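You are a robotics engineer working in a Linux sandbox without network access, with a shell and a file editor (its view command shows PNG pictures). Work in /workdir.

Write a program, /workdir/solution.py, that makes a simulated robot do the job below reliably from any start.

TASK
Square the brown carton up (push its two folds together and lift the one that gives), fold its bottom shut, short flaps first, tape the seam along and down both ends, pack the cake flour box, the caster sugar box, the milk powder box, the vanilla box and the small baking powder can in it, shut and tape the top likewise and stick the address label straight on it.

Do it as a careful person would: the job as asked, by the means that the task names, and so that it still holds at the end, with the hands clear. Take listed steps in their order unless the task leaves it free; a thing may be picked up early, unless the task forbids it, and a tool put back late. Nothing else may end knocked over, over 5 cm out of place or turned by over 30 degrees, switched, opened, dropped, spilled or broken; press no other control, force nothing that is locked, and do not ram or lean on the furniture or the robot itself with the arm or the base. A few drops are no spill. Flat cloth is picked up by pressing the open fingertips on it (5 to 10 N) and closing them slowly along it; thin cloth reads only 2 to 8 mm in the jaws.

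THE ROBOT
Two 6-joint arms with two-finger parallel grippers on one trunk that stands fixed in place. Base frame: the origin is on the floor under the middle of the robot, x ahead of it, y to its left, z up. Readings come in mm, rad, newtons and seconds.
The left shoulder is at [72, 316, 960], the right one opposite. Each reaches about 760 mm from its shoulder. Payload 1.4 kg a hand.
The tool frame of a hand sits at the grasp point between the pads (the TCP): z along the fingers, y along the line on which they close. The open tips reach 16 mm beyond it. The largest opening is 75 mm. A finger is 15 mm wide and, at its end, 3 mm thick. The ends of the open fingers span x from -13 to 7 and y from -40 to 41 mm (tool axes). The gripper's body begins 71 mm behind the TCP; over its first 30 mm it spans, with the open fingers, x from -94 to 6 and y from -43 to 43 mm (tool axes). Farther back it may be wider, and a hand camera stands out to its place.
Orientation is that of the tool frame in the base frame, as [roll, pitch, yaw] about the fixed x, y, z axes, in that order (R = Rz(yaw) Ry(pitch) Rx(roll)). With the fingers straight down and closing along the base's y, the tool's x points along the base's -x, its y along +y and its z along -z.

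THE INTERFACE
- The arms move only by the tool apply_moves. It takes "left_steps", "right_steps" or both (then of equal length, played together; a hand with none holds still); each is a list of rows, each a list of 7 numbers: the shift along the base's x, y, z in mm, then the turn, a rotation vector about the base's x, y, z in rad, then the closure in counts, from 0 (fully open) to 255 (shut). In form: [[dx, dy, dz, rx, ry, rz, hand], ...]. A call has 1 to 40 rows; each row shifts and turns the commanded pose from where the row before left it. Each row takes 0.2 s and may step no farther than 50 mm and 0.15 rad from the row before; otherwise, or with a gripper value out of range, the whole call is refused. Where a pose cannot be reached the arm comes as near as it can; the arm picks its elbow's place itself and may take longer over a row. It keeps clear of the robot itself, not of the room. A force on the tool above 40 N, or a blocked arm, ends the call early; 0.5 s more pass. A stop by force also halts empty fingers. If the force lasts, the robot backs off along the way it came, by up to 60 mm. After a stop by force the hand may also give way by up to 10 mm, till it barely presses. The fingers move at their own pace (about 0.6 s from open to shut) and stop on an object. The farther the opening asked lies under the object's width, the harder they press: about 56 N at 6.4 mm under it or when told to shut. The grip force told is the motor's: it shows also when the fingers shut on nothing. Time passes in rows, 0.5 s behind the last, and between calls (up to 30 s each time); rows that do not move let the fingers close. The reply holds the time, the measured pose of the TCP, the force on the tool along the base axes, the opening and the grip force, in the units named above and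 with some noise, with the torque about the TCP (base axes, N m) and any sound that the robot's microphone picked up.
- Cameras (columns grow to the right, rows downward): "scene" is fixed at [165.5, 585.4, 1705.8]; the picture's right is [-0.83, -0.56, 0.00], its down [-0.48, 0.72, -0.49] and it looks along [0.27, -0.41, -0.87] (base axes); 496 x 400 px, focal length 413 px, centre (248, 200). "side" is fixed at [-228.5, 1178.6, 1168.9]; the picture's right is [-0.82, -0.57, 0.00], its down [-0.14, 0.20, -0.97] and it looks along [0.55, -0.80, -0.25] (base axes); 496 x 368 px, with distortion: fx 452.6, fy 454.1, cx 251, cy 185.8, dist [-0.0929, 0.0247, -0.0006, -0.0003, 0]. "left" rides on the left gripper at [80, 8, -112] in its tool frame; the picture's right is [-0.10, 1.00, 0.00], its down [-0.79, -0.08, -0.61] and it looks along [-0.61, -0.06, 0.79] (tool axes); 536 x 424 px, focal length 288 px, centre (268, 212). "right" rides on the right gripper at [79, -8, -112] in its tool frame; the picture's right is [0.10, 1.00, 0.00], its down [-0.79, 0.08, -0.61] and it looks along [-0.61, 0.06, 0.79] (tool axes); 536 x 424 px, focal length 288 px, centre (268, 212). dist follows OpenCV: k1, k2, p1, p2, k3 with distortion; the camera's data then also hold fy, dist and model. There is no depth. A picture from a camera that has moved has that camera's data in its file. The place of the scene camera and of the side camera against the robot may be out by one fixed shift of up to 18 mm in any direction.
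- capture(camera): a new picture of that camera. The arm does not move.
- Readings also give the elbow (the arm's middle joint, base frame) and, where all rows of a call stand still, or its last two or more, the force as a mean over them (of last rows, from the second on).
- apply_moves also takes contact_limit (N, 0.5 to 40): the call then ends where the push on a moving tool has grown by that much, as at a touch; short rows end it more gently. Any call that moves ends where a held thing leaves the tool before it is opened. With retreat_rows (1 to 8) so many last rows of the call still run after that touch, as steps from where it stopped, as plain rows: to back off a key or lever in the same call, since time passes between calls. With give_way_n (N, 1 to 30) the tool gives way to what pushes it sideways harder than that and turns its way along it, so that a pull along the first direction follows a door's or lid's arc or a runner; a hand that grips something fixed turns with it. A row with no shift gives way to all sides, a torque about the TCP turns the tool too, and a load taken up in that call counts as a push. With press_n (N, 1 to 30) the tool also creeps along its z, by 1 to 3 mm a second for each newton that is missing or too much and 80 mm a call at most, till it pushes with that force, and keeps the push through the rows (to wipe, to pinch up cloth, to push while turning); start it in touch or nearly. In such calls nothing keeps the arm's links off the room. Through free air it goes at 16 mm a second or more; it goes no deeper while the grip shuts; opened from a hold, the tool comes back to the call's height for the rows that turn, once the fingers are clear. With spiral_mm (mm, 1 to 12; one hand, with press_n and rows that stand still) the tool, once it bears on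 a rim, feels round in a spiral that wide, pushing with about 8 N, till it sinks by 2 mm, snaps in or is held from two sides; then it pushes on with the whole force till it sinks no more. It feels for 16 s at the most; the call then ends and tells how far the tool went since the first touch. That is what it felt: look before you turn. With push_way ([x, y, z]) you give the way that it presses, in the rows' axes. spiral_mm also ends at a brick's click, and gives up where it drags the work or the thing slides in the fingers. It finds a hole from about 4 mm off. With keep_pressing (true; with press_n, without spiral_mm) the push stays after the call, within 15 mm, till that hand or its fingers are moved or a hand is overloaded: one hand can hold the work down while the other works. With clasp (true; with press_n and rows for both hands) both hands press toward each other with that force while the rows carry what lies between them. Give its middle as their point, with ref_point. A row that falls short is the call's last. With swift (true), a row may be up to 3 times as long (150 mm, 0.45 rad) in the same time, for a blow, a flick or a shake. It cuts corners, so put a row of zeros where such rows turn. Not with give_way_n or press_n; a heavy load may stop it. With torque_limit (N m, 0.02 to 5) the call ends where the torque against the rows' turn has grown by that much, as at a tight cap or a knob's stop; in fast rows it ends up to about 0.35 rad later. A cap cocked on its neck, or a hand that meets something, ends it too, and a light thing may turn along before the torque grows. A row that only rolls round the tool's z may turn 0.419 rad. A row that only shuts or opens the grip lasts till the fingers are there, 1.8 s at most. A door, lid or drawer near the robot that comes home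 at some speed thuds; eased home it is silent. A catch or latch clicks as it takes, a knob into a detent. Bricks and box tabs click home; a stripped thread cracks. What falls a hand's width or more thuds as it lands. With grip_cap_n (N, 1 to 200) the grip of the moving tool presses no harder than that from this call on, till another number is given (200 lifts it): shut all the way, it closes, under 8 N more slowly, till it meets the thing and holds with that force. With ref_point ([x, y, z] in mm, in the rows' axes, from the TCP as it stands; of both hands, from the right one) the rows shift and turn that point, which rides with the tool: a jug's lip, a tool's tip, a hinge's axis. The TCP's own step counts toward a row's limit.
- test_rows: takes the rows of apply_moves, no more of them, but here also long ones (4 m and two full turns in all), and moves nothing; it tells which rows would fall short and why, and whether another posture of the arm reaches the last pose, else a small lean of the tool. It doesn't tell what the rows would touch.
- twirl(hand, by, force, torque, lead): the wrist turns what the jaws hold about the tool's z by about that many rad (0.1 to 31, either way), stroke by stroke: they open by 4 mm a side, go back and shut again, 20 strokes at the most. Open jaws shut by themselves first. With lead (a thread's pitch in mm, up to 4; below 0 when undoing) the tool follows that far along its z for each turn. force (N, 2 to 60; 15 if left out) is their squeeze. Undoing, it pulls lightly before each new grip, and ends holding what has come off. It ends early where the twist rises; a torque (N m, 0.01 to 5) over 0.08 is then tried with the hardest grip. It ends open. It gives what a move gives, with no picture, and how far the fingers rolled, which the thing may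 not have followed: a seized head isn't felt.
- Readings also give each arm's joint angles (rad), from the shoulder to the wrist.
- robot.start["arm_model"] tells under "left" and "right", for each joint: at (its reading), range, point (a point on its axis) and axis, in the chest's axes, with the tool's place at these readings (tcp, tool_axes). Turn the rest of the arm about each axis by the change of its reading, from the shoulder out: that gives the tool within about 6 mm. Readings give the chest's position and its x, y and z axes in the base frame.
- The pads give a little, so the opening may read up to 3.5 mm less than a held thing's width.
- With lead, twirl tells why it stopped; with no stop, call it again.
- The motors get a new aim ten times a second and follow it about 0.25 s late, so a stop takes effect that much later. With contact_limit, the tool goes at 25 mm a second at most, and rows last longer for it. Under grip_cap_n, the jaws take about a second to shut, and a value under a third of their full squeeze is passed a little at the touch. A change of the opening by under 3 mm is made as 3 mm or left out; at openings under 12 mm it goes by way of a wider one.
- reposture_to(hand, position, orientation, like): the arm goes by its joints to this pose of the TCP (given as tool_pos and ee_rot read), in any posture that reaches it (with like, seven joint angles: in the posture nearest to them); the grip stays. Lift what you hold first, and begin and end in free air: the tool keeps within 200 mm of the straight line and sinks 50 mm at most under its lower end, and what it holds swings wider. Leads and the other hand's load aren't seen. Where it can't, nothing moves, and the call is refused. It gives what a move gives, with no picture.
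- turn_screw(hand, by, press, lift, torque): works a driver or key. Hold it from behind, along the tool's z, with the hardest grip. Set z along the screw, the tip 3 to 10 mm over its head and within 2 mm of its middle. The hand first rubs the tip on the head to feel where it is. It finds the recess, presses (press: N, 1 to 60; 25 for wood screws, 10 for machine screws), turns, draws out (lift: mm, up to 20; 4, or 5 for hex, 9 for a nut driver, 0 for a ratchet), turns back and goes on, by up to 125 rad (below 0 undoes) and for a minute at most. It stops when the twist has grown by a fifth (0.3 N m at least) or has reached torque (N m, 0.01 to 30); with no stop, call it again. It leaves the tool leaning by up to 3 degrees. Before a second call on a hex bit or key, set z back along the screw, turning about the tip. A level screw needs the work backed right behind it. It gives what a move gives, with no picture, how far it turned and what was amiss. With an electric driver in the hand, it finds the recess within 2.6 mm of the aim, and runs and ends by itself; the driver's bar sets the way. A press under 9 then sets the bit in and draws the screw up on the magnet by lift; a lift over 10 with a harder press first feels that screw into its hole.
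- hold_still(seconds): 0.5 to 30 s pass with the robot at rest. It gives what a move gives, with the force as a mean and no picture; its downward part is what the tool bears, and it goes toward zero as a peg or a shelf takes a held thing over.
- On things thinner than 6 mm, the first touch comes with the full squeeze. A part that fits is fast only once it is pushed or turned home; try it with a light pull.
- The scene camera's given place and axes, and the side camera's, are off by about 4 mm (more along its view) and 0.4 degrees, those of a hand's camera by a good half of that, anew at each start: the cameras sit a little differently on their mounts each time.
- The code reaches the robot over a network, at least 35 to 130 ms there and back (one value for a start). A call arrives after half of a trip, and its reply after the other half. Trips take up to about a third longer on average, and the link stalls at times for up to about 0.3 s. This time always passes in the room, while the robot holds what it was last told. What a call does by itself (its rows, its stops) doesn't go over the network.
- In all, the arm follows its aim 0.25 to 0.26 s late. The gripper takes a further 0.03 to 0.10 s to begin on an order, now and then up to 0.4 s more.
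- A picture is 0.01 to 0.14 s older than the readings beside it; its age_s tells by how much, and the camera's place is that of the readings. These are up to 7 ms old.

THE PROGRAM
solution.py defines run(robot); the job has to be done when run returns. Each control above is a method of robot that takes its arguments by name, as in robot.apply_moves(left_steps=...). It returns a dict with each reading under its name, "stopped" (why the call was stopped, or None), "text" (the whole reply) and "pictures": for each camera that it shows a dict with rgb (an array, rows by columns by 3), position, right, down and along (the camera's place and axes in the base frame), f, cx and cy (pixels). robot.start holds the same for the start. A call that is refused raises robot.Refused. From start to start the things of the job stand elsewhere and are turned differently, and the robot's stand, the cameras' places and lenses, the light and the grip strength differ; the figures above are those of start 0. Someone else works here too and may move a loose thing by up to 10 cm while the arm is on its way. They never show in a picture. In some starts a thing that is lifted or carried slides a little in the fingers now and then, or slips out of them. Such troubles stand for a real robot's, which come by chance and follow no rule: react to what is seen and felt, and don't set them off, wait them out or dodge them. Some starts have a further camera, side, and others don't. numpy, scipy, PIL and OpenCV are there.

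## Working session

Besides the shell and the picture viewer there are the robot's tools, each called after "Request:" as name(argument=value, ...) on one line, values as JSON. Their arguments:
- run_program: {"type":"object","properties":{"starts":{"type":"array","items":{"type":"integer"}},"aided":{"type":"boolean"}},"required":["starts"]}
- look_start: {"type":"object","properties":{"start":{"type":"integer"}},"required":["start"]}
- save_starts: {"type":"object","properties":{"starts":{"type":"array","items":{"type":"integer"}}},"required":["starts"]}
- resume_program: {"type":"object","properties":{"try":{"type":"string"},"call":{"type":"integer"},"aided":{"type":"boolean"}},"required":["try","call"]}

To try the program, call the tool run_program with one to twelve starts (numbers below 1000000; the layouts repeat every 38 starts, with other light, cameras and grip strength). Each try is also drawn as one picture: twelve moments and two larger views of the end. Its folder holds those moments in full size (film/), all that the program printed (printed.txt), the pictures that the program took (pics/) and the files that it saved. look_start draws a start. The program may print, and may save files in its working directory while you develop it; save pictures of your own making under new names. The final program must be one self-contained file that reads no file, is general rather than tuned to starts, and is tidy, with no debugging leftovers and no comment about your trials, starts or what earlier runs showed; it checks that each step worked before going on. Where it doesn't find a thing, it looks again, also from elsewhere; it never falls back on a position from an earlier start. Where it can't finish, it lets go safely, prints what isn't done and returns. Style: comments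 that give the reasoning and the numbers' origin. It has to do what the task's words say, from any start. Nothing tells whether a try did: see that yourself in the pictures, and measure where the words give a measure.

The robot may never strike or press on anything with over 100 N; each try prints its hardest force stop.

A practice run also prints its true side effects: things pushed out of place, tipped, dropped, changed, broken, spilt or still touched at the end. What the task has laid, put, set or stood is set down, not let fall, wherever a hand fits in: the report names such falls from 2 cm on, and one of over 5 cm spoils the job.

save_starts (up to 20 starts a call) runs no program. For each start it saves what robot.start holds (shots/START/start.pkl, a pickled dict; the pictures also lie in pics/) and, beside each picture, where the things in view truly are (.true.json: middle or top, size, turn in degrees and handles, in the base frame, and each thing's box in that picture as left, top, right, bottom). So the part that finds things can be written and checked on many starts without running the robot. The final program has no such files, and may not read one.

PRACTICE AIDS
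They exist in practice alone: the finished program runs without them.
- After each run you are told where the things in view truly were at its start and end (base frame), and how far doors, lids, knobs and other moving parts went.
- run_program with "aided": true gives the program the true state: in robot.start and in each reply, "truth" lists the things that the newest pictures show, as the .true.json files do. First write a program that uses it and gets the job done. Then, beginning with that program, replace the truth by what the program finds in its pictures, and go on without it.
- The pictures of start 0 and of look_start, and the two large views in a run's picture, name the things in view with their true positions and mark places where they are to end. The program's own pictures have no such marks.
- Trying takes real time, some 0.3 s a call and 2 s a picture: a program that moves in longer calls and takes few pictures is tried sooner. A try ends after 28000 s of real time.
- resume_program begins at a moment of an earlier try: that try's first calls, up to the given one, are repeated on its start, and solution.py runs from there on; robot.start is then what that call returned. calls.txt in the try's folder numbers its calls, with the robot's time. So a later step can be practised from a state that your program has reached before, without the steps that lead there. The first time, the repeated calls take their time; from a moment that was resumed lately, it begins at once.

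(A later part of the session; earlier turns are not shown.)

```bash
    rest = min((carton.flaps[UP, NEAR] + carton.flaps[UP, FAR]) / 2, 80)

    def stage(angle, force, above=0.0):
        return (*astride(carton, 55 * cosd(angle) + CARD * (sind(angle) - 1) + above, lean), -force * Z,
                jaws(2 * (FLAP - 55 * sind(angle) + CARD * cosd(angle))))

    arm.grip, arm.touch = OPEN, TOE
    job.approach({LEFT: stage(rest, 0, 34)[:2], RIGHT: job.arm[RIGHT].aim}, still=(RIGHT,))
    job.lead(LEFT, stage(rest, 0), speed=60, wait=1)
    job.lead(LEFT, *(stage(rest + share * (90 - rest), 14 * share * sind(rest + share * (90 - rest))) for share in np.linspace(0.2, 1, 5)),
             stage(90, 17), speed=30, wait=2)
    job.note(CARTON, carton.folded(near=90, far=90, left=90, right=90))
    require(arm.point(TOE)[2] < carton.top[2] + 7, "the long flaps did not go down")


def run_strip(job):
    carton, left, right = job.carton, job.arm[LEFT], job.arm[RIGHT]
    aside = 0.0

    def roller(place, inward=0.0, down=0.0):
        return *holding(gun_on(carton, *place, aside), job.hold), inward * carton.along - down * Z

    def braced(force):
        return *left.aim, -17 * Z - force * carton.along

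    job.travel({RIGHT: roller(TO_WALL)[:2]})
    job.settle(RIGHT, tries=2)
    # The tape takes on a wall from 4.5 N and on the top from 3 N.
    job.follow({RIGHT: [roller(ON_WALL), roller(ON_WALL, 6)], LEFT: [braced(0), braced(3)]}, speed=40, wait=2)
    job.lead(RIGHT, roller(UP_WALL, 6, -0.5), speed=40, wait=1)
    job.follow({RIGHT: [roller(place) for place in ROUND_CORNER], LEFT: [braced(0)] * 4}, speed=60, wait=1)
    job.settle(RIGHT, tries=1)
    job.lead(RIGHT, roller((-100, 6, 5)), speed=40, wait=1)
    job.lead(RIGHT, roller((-100, 10, 5), 0, 5), speed=40, wait=1)
    for along in (-60, -15, STRIP_END):
        if along == STRIP_END:
            # By now the tape holds the flaps, and the left hand is in the gun's way.
            job.lead(LEFT, (*left.aim, 0 * Z), shifted(left.aim, 40 * (Z + carton.along)), speed=100)
            job.travel({LEFT: PARKED[LEFT]})
        aside -= 0.7 * (right.point(right.touch) - carton.top) @ carton.away
        job.lead(RIGHT, roller((along, 10, 10), 1, 5), speed=60, wait=1)
    job.lead(RIGHT, *(roller(place) for place in ((STRIP_END, 12, 10), (STRIP_END, 46, 0), (STRIP_END - 12, 112, -20))), speed=100, wait=1)


def tape_right_half(job):
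    arrange(job, TAPING)
    job.attempt("take the tape gun", lambda: take_gun(job), lambda: job.locate(TAPE_GUN, hands=[RIGHT]))
    try:
        hold_shut(job)
        run_strip(job)
    except Trouble:
        job.withdraw()
        raise
    finally:
        put_gun_down(job)
    job.locate(CARTON)
    require(min(job.carton.flaps[UP, NEAR], job.carton.flaps[UP, FAR]) > 82, "the tape does not hold the flaps")


def tape_seam(job, next_works):
    def look_again():
        job.locate(CARTON)

    job.attempt("tape the seam", lambda: tape_right_half(job), look_again)
    turn_carton(job, job.standing_place(TAPING + next_works, job.carton), 180)
    job.attempt("tape the seam's other half", lambda: tape_right_half(job), look_again)
E
cat > src/k_move.py <<'E'
# ----------------------------------------------------------------------------------------------
# Moving the erect carton with two fingertips: sliding it, turning it round, and turning it over.
# ----------------------------------------------------------------------------------------------
POKE_TURNS = [pointing(tilt, toward, roll) for tilt in range(0, 61, 15) for toward in range(0, 360 if tilt else 1, 30) for roll in range(0, 360, 30)]


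def pokes(job, hand, spots):
    """The smoothest run of poses that keeps a fingertip on the spots (point, normal, carton), for as many as can be reached."""
    fixed, layers, total, last = job.room.boxes(but=(CARTON,)), [], None, None
    for p, normal, carton in spots:
        options, boxes = [], fixed + carton.boxes()
        for pose in (touching(p, normal, R) for R in POKE_TURNS if R[:, 2] @ normal < 0.1):
            q, room = joints_for(hand, *pose, job.arm[hand].offset)
            if room > 0.1 and (last is None or np.linalg.norm(last - q * JOINT_LEVER, axis=1).min() < 260):
                # The farther from the touch, the more room is asked for.
                balls = arm_balls(hand, q, 0)
                far = np.linalg.norm(balls[:, :3] - p, axis=1)
                gap = gaps((balls + np.outer(np.minimum(0.12 * far, 16), (0, 0, 0, 1)))[far > 26], boxes).min()
                if gap > 0:
                    options.append((pose, q * JOINT_LEVER, 60 * max(0, 0.4 - room) + 6 * max(0, 4 - gap)))
        if not options:
            break
        poses, postures, costs = zip(*options)
        sums = np.zeros((len(poses), 1)) if last is None else total + (cdist(postures, last) / 20) ** 2
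        total, last = sums.min(1) + costs, np.array(postures)
        layers.append((poses, sums.argmin(1)))
    way, k = [], layers and total.argmin()
    for poses, before in reversed(layers):
        way.insert(0, poses[k])
        k = before[k]
    return way


def push_along(job, states, spot, force, slack):
    """Take the carton through these states by two opposite fingertips; spot(carton) is the right one's (point, normal).

    Returns the plan, cut short where an arm's reach ends, as (states, stage(k, gap, force)).
    """
    spots = {RIGHT: [(*spot(state), state) for state in states]}
    spots[LEFT] = [(state.p + (p - state.p) * [-1, -1, 1], -normal, state) for p, normal, state in spots[RIGHT]]
    ways = {hand: pokes(job, hand, spots[hand]) for hand in SIDE}
    count = min(map(len, ways.values()))

    def stage(k, gap, push=0.0):
        return {hand: (*shifted(ways[hand][k], gap * spots[hand][k][1]), -push * spots[hand][k][1]) for hand in SIDE}

    def act():
        for arm in job.arm.values():
            arm.grip, arm.touch = SHUT, TIP
        job.approach({hand: pose[:2] for hand, pose in stage(0, 20).items()})
        job.lead_both(stage(0, -slack), speed=40, wait=1)
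        job.lead_both(*(stage(k, -slack, force) for k in range(count)), speed=60, wait=2)
        job.lead_both(stage(count - 1, 0), stage(count - 1, 22), speed=50)
        job.locate(CARTON, states[count - 1])

    return count, act


def on_the_way(carton, goal, turn, count):
    return [carton.put(*(carton.p + share * (goal.p - carton.p))[:2], azimuth(carton.along) + share * turn) for share in np.linspace(0, 1, count)]


def slide_carton(job, goal):
    """Clasp it by the middles of its end walls, and drag it."""
    states = on_the_way(job.carton, goal, azimuth(goal.along) - azimuth(job.carton.along), 4)
    count, act = push_along(job, states, lambda state: (state.p - (LONG / 2 + CARD) * state.along + 5 * Z, -state.along), 7, 4)
    require(count > 1, "the fingers cannot get at the carton's ends")
    act()


def turning_stroke(job, goal, most):
    """Push two opposite walls near their ends: that turns the carton anticlockwise about its middle."""
    carton, plans = job.carton, []
    for wall in WALLS:
        def spot(state, wall=wall):
            middle, normal, _, width = state.wall(wall)
            return middle + CARD * normal + (width / 2 - 22) * cross(Z, normal) + 22 * Z, normal

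        # The right fingertip can follow its spot from the side near the robot round to the far side.
        start = azimuth(spot(carton)[0] - carton.p)
        turn = min(most, (-28 if wall in SIDE else -2) - start)
        if start > -135 and turn > 5:
            states = on_the_way(carton, goal, turn, int(turn / 14) + 2)
            count, act = push_along(job, states, spot, 0, 0)
            plans.append((turn * (count - 1) / (len(states) - 1), act))
    turn, act = max(plans, key=lambda plan: plan[0], default=(0, None))
    require(turn > 5, "the fingers cannot get at the carton's corners")
    act()


def turn_carton(job, goal, about):
    """Turn the carton anticlockwise, by about so many degrees, till its seam lies as the goal's does."""
    def missing():
        return (azimuth(goal.along) + 180 - azimuth(job.carton.along) + 45) % 360 - 45

    for _ in range(6):
        if missing() < 9:
            return job.note(CARTON, job.carton.ends_swapped())
        job.attempt("turn the carton round", lambda: turning_stroke(job, goal, missing()), lambda: job.locate(CARTON), lambda: missing() < 9)
    raise Trouble("could not turn the carton round")


def arrange(job, works):
    """See to it that the carton stands where these works can be done."""
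    for _ in range(2):
        if not job.suits(works, job.carton) and job.rigid:
            slide_carton(job, job.standing_place(works, job.carton))


def clasp_stages(carton, tilts, heights, gap):
    """Both fingertips 42 mm under the carton's middle, and lifted by so much."""
    return [{hand: end_clasp(hand, carton.p + (height - 42) * Z, carton.along, gap, tilt) for hand, tilt in zip(SIDE, tilts)} for height in heights]


CLASP_TILTS = ((20, 34), (20, 45), (34, 34), (10, 45))
CLASP = Work(lambda carton, tilts: clasp_stages(carton, tilts, (0,), 24) + clasp_stages(carton, tilts, (87,), 0), CLASP_TILTS)
UNCLASP = Work(lambda carton, tilts: clasp_stages(carton, tilts, (89,), 24) + clasp_stages(carton, tilts, (158,), 0), CLASP_TILTS)


def turn_over(job):
    """Lifted by two fingertips under its centre of gravity, the carton swings over between them by itself."""
    arrange(job, [CLASP])
    carton = job.carton
    after = carton.at(carton.p, rot(carton.along, 180) @ carton.R).faces_swapped().resting()
    goal = job.standing_place([UNCLASP, *OPENING, *PACKING], after, range(100, 131, 5))
    (tilts,) = job.choose(Work(lambda state, tilts: CLASP.stages(state, tilts) + UNCLASP.stages(goal, tilts), CLASP_TILTS))
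    # 4 mm off the middle toward the robot, so that it tips away from the robot.
    start, end = carton.p - 4 * carton.away, goal.p + 12 * goal.away

    def stage(share, away, height, gap=-3.0, force=5.0):
        along = rot(Z, min(share / 0.6, 1) * (azimuth(goal.along) - azimuth(carton.along))) @ carton.along
        p = vec(*(start + share * (end - start))[:2], TABLE + height) + away * cross(along, Z)
        return {hand: (*end_clasp(hand, p, along, gap, tilt), force * (0.12 * Z - SIDE[hand] * along)) for hand, tilt in zip(SIDE, tilts)}

    low = carton.p[2] - 42 - TABLE
    for arm in job.arm.values():
        arm.grip, arm.touch = SHUT, TIP
    job.approach({hand: pose[:2] for hand, pose in stage(0, 0, low, 24).items()})
    job.lead_both(stage(0, 0, low, -5, 0), speed=40, wait=1)
    job.lead_both(stage(0, 0, low), speed=40, wait=2)
    job.lead_both(stage(0, 8, 112), speed=40)
    # Slowly, for nothing damps the swing. Its corners clear the table when the fingertips are 170 mm up.
    job.lead_both(stage(0.3, 0, 140), stage(0.6, -15, 170), speed=14, wait=8)
    job.note(CARTON, goal)
    for away, height in ((-22, 140), (-10, 118), (0, 99)):
        job.lead_both(stage(1, away, height), speed=25, wait=2)
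    job.lead_both(stage(1, 0, 101, 0, 0), stage(1, 0, 101, 25, 0), speed=50)
    job.locate(CARTON, goal)
E
cat > src/l_pack.py <<'E'
# ----------------------------------------------------------------------------------------------
# Packing. The hand is 200 mm long with its camera, so the flaps are first bent out of its way.
# ----------------------------------------------------------------------------------------------
def spreading(carton, hand, tilt, angle, gap=0.0, height=0.0, force=0.0):
    """The left fingertip inside the far flap, the right one inside the near flap."""
    wall = FAR if hand == LEFT else NEAR
    (crease, way, _), inward = carton.flap(wall, angle), -carton.wall(wall)[1]
    R = rot(cross(Z, inward), -10) @ from_the_end(hand, carton.along, tilt)
    return *touching(crease + 52 * way + gap * inward + height * Z, inward, R), -force * inward


SPREAD = {hand: Work(lambda carton, tilt, hand=hand: [{hand: spreading(carton, hand, tilt, 0, 15, 45)}, {hand: spreading(carton, hand, tilt, -22)}],
                     (33, 40)) for hand in SIDE}
SPLAY_TILTS = {LEFT: (12, 24), RIGHT: (26, 14, 38)}
SPLAY = {hand: Work(lambda carton, tilt, hand=hand: [{hand: shifted(short_flap_splay(carton, hand, 0, tilt, 24), 50 * Z)},
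                                                     {hand: short_flap_splay(carton, hand, -62, tilt)}], SPLAY_TILTS[hand]) for hand in SIDE}
OPENING = [*SPREAD.values(), *SPLAY.values()]


def spread_long_flaps(job):
    """Leaning in ever so little, they would jam the short flaps."""
    arrange(job, SPREAD.values())
    carton, tilts = job.carton, {hand: job.choose(SPREAD[hand])[0] for hand in SIDE}

    def stage(angle, *more):
        return {hand: spreading(carton, hand, tilts[hand], angle, *more) for hand in SIDE}

    for arm in job.arm.values():
        arm.grip, arm.touch = SHUT, TIP
    job.approach({hand: pose[:2] for hand, pose in stage(None, 15, 45).items()})
    job.lead_both(stage(None, 15), stage(None, 6), stage(-22, 0, 0, 6), speed=60, wait=2)
    job.pause(CREEP / 2)
    job.lead_both(stage(None, 4), stage(None, 8, 45), speed=70)
    job.locate(CARTON, carton.folded(near=-8, far=-8))
    require(max(job.carton.flaps[UP, NEAR], job.carton.flaps[UP, FAR]) < 1, "a long flap still leans in")


def splay_short_flaps(job):
    """Their stop is at 45 degrees, and they come back to 25; the soft arms are aimed well beyond."""
    arrange(job, SPLAY.values())
    carton, tilts = job.carton, {hand: job.choose(SPLAY[hand])[0] for hand in SIDE}

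    def stage(angle, gap=0.0, height=0.0):
        return {hand: shifted(short_flap_splay(carton, hand, angle, tilts[hand], gap), height * Z) for hand in SIDE}

    job.approach(stage(None, 24, 50))
    job.lead_both(stage(None, 20), *map(stage, np.linspace(0, -62, 8)), speed=90, wait=2)
    job.pause(CREEP / 2)
    job.lead_both(stage(-44), stage(-25), stage(-25, 25, 30), speed=90)
    job.locate(CARTON, carton.folded(left=-24, right=-24))
    require(max(job.carton.flaps[UP, hand] for hand in SIDE) < -14, "a short flap is still in the way")


# Where the goods go, in this order: along the seam, away from the robot, and over the carton's floor.
# The boxes lie lengthwise in two rows with room for a finger between them; the can stands on the flour.
SLOTS = {FLOUR: (-45, 36, 0), SUGAR: (-35, -37, 0), MILK: (59, -40, 0), VANILLA: (60, 40, 0), CAN: (-8, 38, 40)}
GOODS_GRIP = 16     # N: twenty times the heaviest box's weight, and gentle on card


def size_of(name):
    return GOODS[name].bulk[0].size


def slot(carton, name, lean=0.0):
    """A good in its place; leant, its top tips toward the carton's middle and it stands on its inner edge."""
    (along, away, height), size = SLOTS[name], size_of(name)
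    middle = carton.p + along * carton.along + away * carton.away + (height + size[2] / 2 + CARD - HIGH / 2) * Z
    edge, tip = np.sign(away) * size[1] / 2 * carton.away + size[2] / 2 * Z, rot(carton.along, -np.sign(away) * lean)
    return GOODS[name].at(middle - edge + tip @ edge, tip @ np.column_stack([carton.along, -carton.away, Z]))


def goods_grasp(good, pitch, offset):
    """Across the good's width, the tips 17 mm down; pitched, so that the hand's body rises clear of the right flap."""
    return good.p + good.R @ vec(offset, 0, good.bulk[0].size[2] / 2 - 1), good.R @ rot(Y, pitch) @ frame(-Z, x=X)


def lowering(carton, name, lean, pitch, offset, heights):
    good = slot(carton, name, lean)
    return [shifted(goods_grasp(good, pitch, offset), min(height, 185 - SLOTS[name][2]) * good.R[:, 2]) for height in heights]


PACKING = [Work(lambda carton, name=name: [{LEFT: pose} for pose in lowering(carton, name, 12, 25, 0, (0, 185))]) for name in SLOTS]


def way_in(job, name):
    """The lean, pitch and offset of the grasp that keep the hand farthest from the carton and what is in it."""
    boxes = job.carton.boxes() + [box for packed in job.packed for box in slot(job.carton, packed).boxes()]

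    def score(choice):
        poses = lowering(job.carton, name, *choice, (0, 25, 50, 80, 110, 185))
        gap = min(gaps(arm_balls(LEFT, joints_for(LEFT, *pose)[0], size_of(name)[1] + 6), boxes).min() for pose in poses[:-1])
        return min(gap, 8) - 0.05 * choice[0] - 0.1 * choice[2] + 300 * min(0, *(job.arm[LEFT].room(pose) - 0.05 for pose in poses))

    return max(product((10, 14, 18), range(30, 4, -5), (0,) if name == CAN else (0, 12, 22)), key=score)


def pack(job, name):
    arrange(job, [PACKING[list(SLOTS).index(name)]])
    arm, size, (lean, pitch, offset) = job.arm[LEFT], size_of(name), way_in(job, name)
    good = job.things[name]
    turns = range(0, 360, 20 if name == CAN else 180)
    grasps = [(shifted(goods_grasp(good.changed(vec(0, 0, 0, 0, 0, turn)), pitch, offset), 0 * Z), spare) for turn in turns for spare in (22, 14)]
    grasp, spare = max(grasps, key=lambda option: min(EASY, job.ease([{LEFT: shifted(option[0], height * Z)} for height in (0, 30, 70)],
                                                                     (name, "tray", "table"), size[1] + option[1])) + option[1] / 4)
    arm.grip = jaws(size[1] + spare)
    job.approach({LEFT: shifted(grasp, 60 * Z)}, name)
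    job.lead(LEFT, shifted(grasp, 32 * Z), wait=1)
    job.settle(LEFT, tries=2)
    job.lead(LEFT, grasp, speed=60, wait=1)
    job.grip({LEFT: SHUT}, wait=6, grip_cap_n=GOODS_GRIP)
    require(abs(arm.width + 1 - size[1]) < 4, "the fingers missed it")
    held = Box(*hold_of(job.forget(name), grasp), size)
    arm.held, arm.load = np.column_stack([held.corners(), np.full(8, 4)]), (size.prod() / 170000, held.p)
    job.shift(LEFT, 60 * Z, speed=100)
    high, low, down, clear = lowering(job.carton, name, lean, pitch, offset, (185, 25, -1, 175))
    job.approach({LEFT: high})
    job.lead(LEFT, low, speed=90, wait=1)
    job.settle(LEFT, tries=1)
    job.lead(LEFT, down, speed=40, wait=1)
    arm.held, arm.load = None, (0.0, 0 * Z)
    job.grip({LEFT: jaws(size[1] + 9)}, wait=3)
    job.lead(LEFT, clear, speed=100, grip_cap_n=200)
    job.packed.append(name)
    job.locate(CARTON)


def pack_goods(job):
    def look_again():
        job.locate(CARTON)

    job.attempt("spread the long flaps", lambda: spread_long_flaps(job), look_again)
    job.attempt("splay the short flaps", lambda: splay_short_flaps(job), look_again)
    for name in SLOTS:
        job.attempt(f"pack the {name}", lambda: pack(job, name), lambda: job.locate(name, hands=[LEFT]))
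E
cat > src/m_label.py <<'E'
# ----------------------------------------------------------------------------------------------
# The label. As the leaflet shows it: lengthwise on one long flap, centred, from the edge to the seam.
# ----------------------------------------------------------------------------------------------
LABEL_LENGTH, LABEL_BITE = 114.0, 12.0    # deeper than that, the jaws would catch the feeder's peel bar


def label_pinch(label, skew, pitch):
    """The jaws over and under the label's free end."""
    return with_point(label.p + label.R @ vec(LABEL_BITE - LABEL_LENGTH / 2, 0, 1), label.R @ rot(Z, skew) @ rot(Y, pitch) @ frame(X, y=Z))


def label_place(carton):
    """On the long flap to the right, its free end toward the robot."""
    along = carton.along * np.sign(carton.along[0])
    return LABEL.at(carton.top + 36 * cross(along, Z), np.column_stack([along, cross(Z, along), Z]))


def laying(carton, hold, back, height):
    """The hand with the label's far end dipped by 25 degrees, the pinched end so far back from its place and over it."""
    place = label_place(carton)
    R = place.R @ rot(Y, 25) @ hold.T
    return with_point(place.p + place.R @ vec(LABEL_BITE - LABEL_LENGTH / 2 - back, 0, height), R)


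def label_press(carton, tilt, along, height):
    place = label_place(carton)
    return touching(place.p + place.R @ vec(along, 0, height), Z, pointing(tilt, azimuth(place.p - vec(60, -300, 0))))


# The far end touches first; then the hand comes down on an arc about it, opens a little and draws back.
LAYING_ARC = (-18, 85), (-16, 52), (-7, 35), (-2, 20), (0, 6)
DRAWING_BACK = (12, 9), (40, 10), (60, 50)


def stick_label(job):
    label, arm = job.locate(ADDRESS, hands=[RIGHT]), job.arm[RIGHT]
    pinching = Work(lambda thing, skew, pitch: [{RIGHT: shifted(label_pinch(thing, skew, pitch), by)} for by in
                                                (0 * Z, -42 * thing.R @ rot(Z, skew) @ X, 100 * Z - 30 * thing.R[:, 0])],
                    (15, 8, 0), (35, 45, 55), touches=(ADDRESS, LABEL_FEEDER), width=36)
    skew, pitch = job.choose(pinching, label)
    pinch, way = label_pinch(label, skew, pitch), label.R @ rot(Z, skew) @ X
    hold = pinch[1].T @ label.R
    laying_work = Work(lambda carton: [{RIGHT: laying(carton, hold, *place)} for place in LAYING_ARC[::4] + DRAWING_BACK[1:]])
    pressing = Work(lambda carton, tilt: [{RIGHT: label_press(carton, tilt, along, height)} for along, height in ((-45, 0), (45, 0), (0, 40))], (20, 32, 44))
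    if not job.suits([laying_work, pressing], job.carton):
        goal = job.standing_place([laying_work, pressing], job.carton, range(25, 81, 5))
        turn_carton(job, goal, 100)
    carton = job.carton
    arm.grip = jaws(36)
    job.approach({RIGHT: shifted(pinch, -42 * way)}, ADDRESS)
    job.lead(RIGHT, pinch, speed=40, wait=1)
    job.grip({RIGHT: SHUT}, wait=5)
    require(arm.width < 2, "the fingers caught the feeder")
    job.forget(ADDRESS)
    arm.held = carried(np.array(list(product((-50, 0, 50), (-30, 30), (-8,), (16.0,)))), *hold_of(label, pinch))
    job.lead(RIGHT, *(shifted(pinch, height * Z - back * way) for height, back in ((12, 10), (52, 30), (100, 30))), speed=35)
    job.travel({RIGHT: laying(carton, hold, *LAYING_ARC[0])})
    job.settle(RIGHT, tries=2)
    job.lead(RIGHT, *(laying(carton, hold, *place) for place in LAYING_ARC[1:]), speed=30, wait=1)
    job.grip({RIGHT: jaws(10)}, wait=4)
    arm.held = None
    job.lead(RIGHT, *(laying(carton, hold, *place) for place in DRAWING_BACK), speed=30)
    (tilt,) = job.choose(pressing)
    arm.grip, arm.touch = SHUT, TIP
    job.approach({RIGHT: label_press(carton, tilt, 0, 40)})
    for along in (38, 0, -38):
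        job.lead(RIGHT, *((*label_press(carton, tilt, along, height), -force * Z) for height, force in ((15, 0), (-2, 0), (-2, 7))), speed=40, wait=3)
        job.lead(RIGHT, (*label_press(carton, tilt, along, 0), 0 * Z), label_press(carton, tilt, along, 15), speed=60)
    job.lead(RIGHT, label_press(carton, tilt, -38, 40))
    job.locate(CARTON)
E
cat > src/z_run.py <<'E'
# ----------------------------------------------------------------------------------------------
# The job from beginning to end.
# ----------------------------------------------------------------------------------------------
def get_gun_ready(job):
    job.attempt("turn the tape gun", lambda: ready_gun(job), lambda: job.locate(TAPE_GUN, hands=[RIGHT]))


def erect_carton(job):
    job.attempt("square the carton up", lambda: square_up(job), lambda: find_lying(job, job.carton.skew), lambda: is_square(job.carton))


def stand_carton(job):
    job.attempt("stand the carton up", lambda: stand_up(job), lambda: job.locate(CARTON))


def shut_bottom(job):
    fold_shut(job, 166)


def tape_bottom(job):
    tape_seam(job, [CLASP])
    job.rigid = True


def set_upright(job):
    job.attempt("turn the carton over", lambda: turn_over(job), lambda: job.locate(CARTON))


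def shut_top(job):
    arrange(job, [*SHUTTING, HOLD_SHORT_FLAPS, *TAPING])
    fold_shut(job, 140)


def tape_top(job):
    tape_seam(job, [])


def label_top(job):
    stick_label(job)


def put_gun_back(job):
    job.attempt("put the tape gun back", lambda: slide_gun(job, job.gun_home), lambda: job.locate(TAPE_GUN, hands=[RIGHT]),
                lambda: gun_lies_at(job.things[TAPE_GUN], job.gun_home))


STEPS = [("finding the things", look_round), ("readying the tape gun", get_gun_ready), ("squaring the carton up", erect_carton),
         ("standing it up", stand_carton), ("folding the bottom shut", shut_bottom), ("taping the bottom", tape_bottom),
         ("turning the carton over", set_upright), ("packing", pack_goods), ("folding the top shut", shut_top),
         ("taping the top", tape_top), ("sticking the label on", label_top), ("putting the tape gun back", put_gun_back)]


def run(robot):
    job = Job(robot)
    for k, (_, step) in enumerate(STEPS):
        try:
            step(job)
        except Trouble as trouble:
            print(f"Stopped: {trouble}. Not done: {', '.join(name for name, _ in STEPS[k:])}.")
            break
    job.withdraw()
    job.travel(PARKED)
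E
python3 - <<'E'
s=open('src/g_job.py').read()
s=s.replace('''    def approach(self, goals, name=CARTON):
        """Go to the poses from which a step begins; an idle hand keeps out of the way."""
        self.travel({**PARKED, **goals})
        self.settle(*goals, tries=2)
        self.confirm(name, *goals)
''','''    def confirm_hold(self):
        self.look(RIGHT)

    def approach(self, goals, name=CARTON, still=()):
        """Go to the poses from which a step begins; an idle hand keeps out of the way."""
        self.travel({**PARKED, **goals})
        hands = [hand for hand in goals if hand not in still]
        self.settle(*hands, tries=2)
        self.confirm(name, *hands)
''')
s=s.replace('''        self.hold = None  ''','''        self.rigid, self.packed = False, []
        self.hold = None  ''')
open('src/g_job.py','w').write(s)
s=open('src/e_things.py').read()
s=s.replace('''SLIDES = (10, 10, 0, 0, 0, 6)          # spreads for a thing that stands on a known level
UNLEVELLED = (10, 10, 4, 0, 0, 6)      # the same while the cameras' heights are in doubt
''','')
s=s.replace("[Box(rot(Y, 30) @ vec(1, 0, 148.5), rot(Y, 30), (2, 420, 297))])","[Box(rot(Y, 30) @ vec(1, 0, 148.5), rot(Y, 30), (2, 420, 297))],\n                bulk=[Box(rot(Y, 30) @ vec(20, 0, 148.5), rot(Y, 30), (40, 420, 297))])")
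open('src/e_things.py','w').write(s)
s=open('src/c_calib.py').read()
s=s.replace("free = np.array(SLIDES) > 0","free = vec(1, 1, 0, 0, 0, 1) > 0")
open('src/c_calib.py','w').write(s)
s=open('src/c_sight.py').read()
s=s.replace("spread = (10, 10, 0, 0, 0, 6) ","spread = (10, 10, 3, 0, 0, 6) ")
open('src/c_sight.py','w').write(s)
E
cat > mock.py <<'E'
# dry run on a layout: the arms go exactly where they are aimed and things are where they are expected
import sys,time,traceback,pickle
from lay import *
import sol
class Link:
    def __init__(s,n): s.start=pickle.load(open(f'/workdir/shots/{n}/start.pkl','rb')); s.t=0; s.n=0
    def hold_still(s,seconds): s.t+=seconds
VERB=len(sys.argv)>2 and sys.argv[2]=='v'
class Mock(Job):
    def send(s,rows,**k):
        for h in rows:
            a=s.arm[h]; a.q=a.reading_for(a.aim); a.read_pose=pose_at(h,a.q); a.width=75*(1-a.grip/255)
            if a.held is not None and h==LEFT: a.width=s.w
        s.link.t+=.2*len(rows[h])+.6; s.link.n+=1
    def settle(s,*a,**k): pass
    def look(s,h): s.pics+=1
    def confirm(s,n,*h): s.pics+=len(h)
    def locate(s,name,*g,hands=SIDE):
        g=g[0] if g else s.things[name]; s.note(name,g); s.pictures(g.p+20*Z,[h for h in hands if s.arm[h].held is None]); return g
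    def choose(s,work,thing=None):
        e,c=s.best_choice(work,thing or s.carton); s.eases.append((round(e),sys._getframe(1).f_code.co_name.replace('<dictcomp>',sys._getframe(2).f_code.co_name),c)); return c
    def follow(s,paths,*a,**k):
        for i in range(len(next(iter(paths.values())))):
            B={h:(arm.balls(joints_for(h,*paths[h][i][:2])[0]) if h in paths else arm.balls()) for h,arm in s.arm.items()}
            f=sys._getframe(1)
            while f.f_code.co_name in('lead','lead_both','shift','travel','approach','pictures','locate'): f=f.f_back
            w={'l|r':apartness(B[LEFT],B[RIGHT])-20}
            for h in paths:
                for n,b in s.room.things.items():
                    if n not in(CARTON,'table') and n not in GOODS and not(n in(TAPE_GUN,'board') and 'gun' in f.f_code.co_name) and not(n in(ADDRESS,LABEL_FEEDER) and 'label' in f.f_code.co_name) and not(n=='tray' and f.f_code.co_name=='pack'): w[h[0]+'|'+n]=gaps(B[h],b).min()
            for n,v in w.items():
                if v<2: key=f.f_code.co_name+':'+n; s.near[key]=min(s.near.get(key,9),round(v))
        return Job.follow(s,paths,*a,**k)
    def attempt(s,what,step,*a,**k): step()
sol.require=lambda g,t:None if g or 'cannot get' not in t else (_ for _ in ()).throw(Trouble(t))
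def dry(n,upto=99):
    j=Mock(Link(n)); j.pics=0; j.w=40; j.eases=[]; j.near={}; th=layout(n); j.table_edge=th.pop('edge').p[0]; t0=time.time()
    for k,t in th.items(): j.note({'gun':TAPE_GUN,'label':ADDRESS,'feeder':LABEL_FEEDER}.get(k,k),t)
    j.gun_home=j.things[TAPE_GUN]
    for h in SIDE: j.arm[h].aim=survey_pose(h,*SURVEY[-1])
    out=[]
    for name,step in STEPS[1:upto]:
        t=time.time()
        try: step(j)
        except Trouble as e: out.append('FAIL %s: %s @%s'%(step.__name__,e,[f.name for f in traceback.extract_tb(sys.exc_info()[2]) if f.name not in('<lambda>','attempt','dry')][1:])); break
        c=j.carton; s='%.0f,%.0f,%.0f'%(*c.p[:2],azimuth(c.along))
        if VERB: print(step.__name__,s,'%.0fs'%(time.time()-t),j.link.n,j.link.t)
        if step.__name__ in('erect_carton','stand_carton','set_upright','shut_top','label_top'): out.append(s)
    print(n,'e%.0f'%j.table_edge,*out,'| low',*['%s%s=%d'%(f,'' if not VERB else c,e) for e,f,c in j.eases if e<6 or VERB],'| near',*['%s=%d'%k for k in j.near.items()],'| %.0fs'%(time.time()-t0),*([j.link.n,j.link.t,j.pics] if VERB else []),flush=True)
    return j
if __name__=='__main__':
    for n in eval(sys.argv[1]): dry(n)
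E
python3 build.py; export OPENBLAS_NUM_THREADS=1; python3 mock.py [36] v
```

```text
get_gun_ready 426,20,92 0s 9 20.4
36 e293 FAIL erect_carton: there is no place on the table where the arms can do the next steps @['square_up', 'arrange_flat', 'best_place'] | low | near | 2s 9 20.4 2
```

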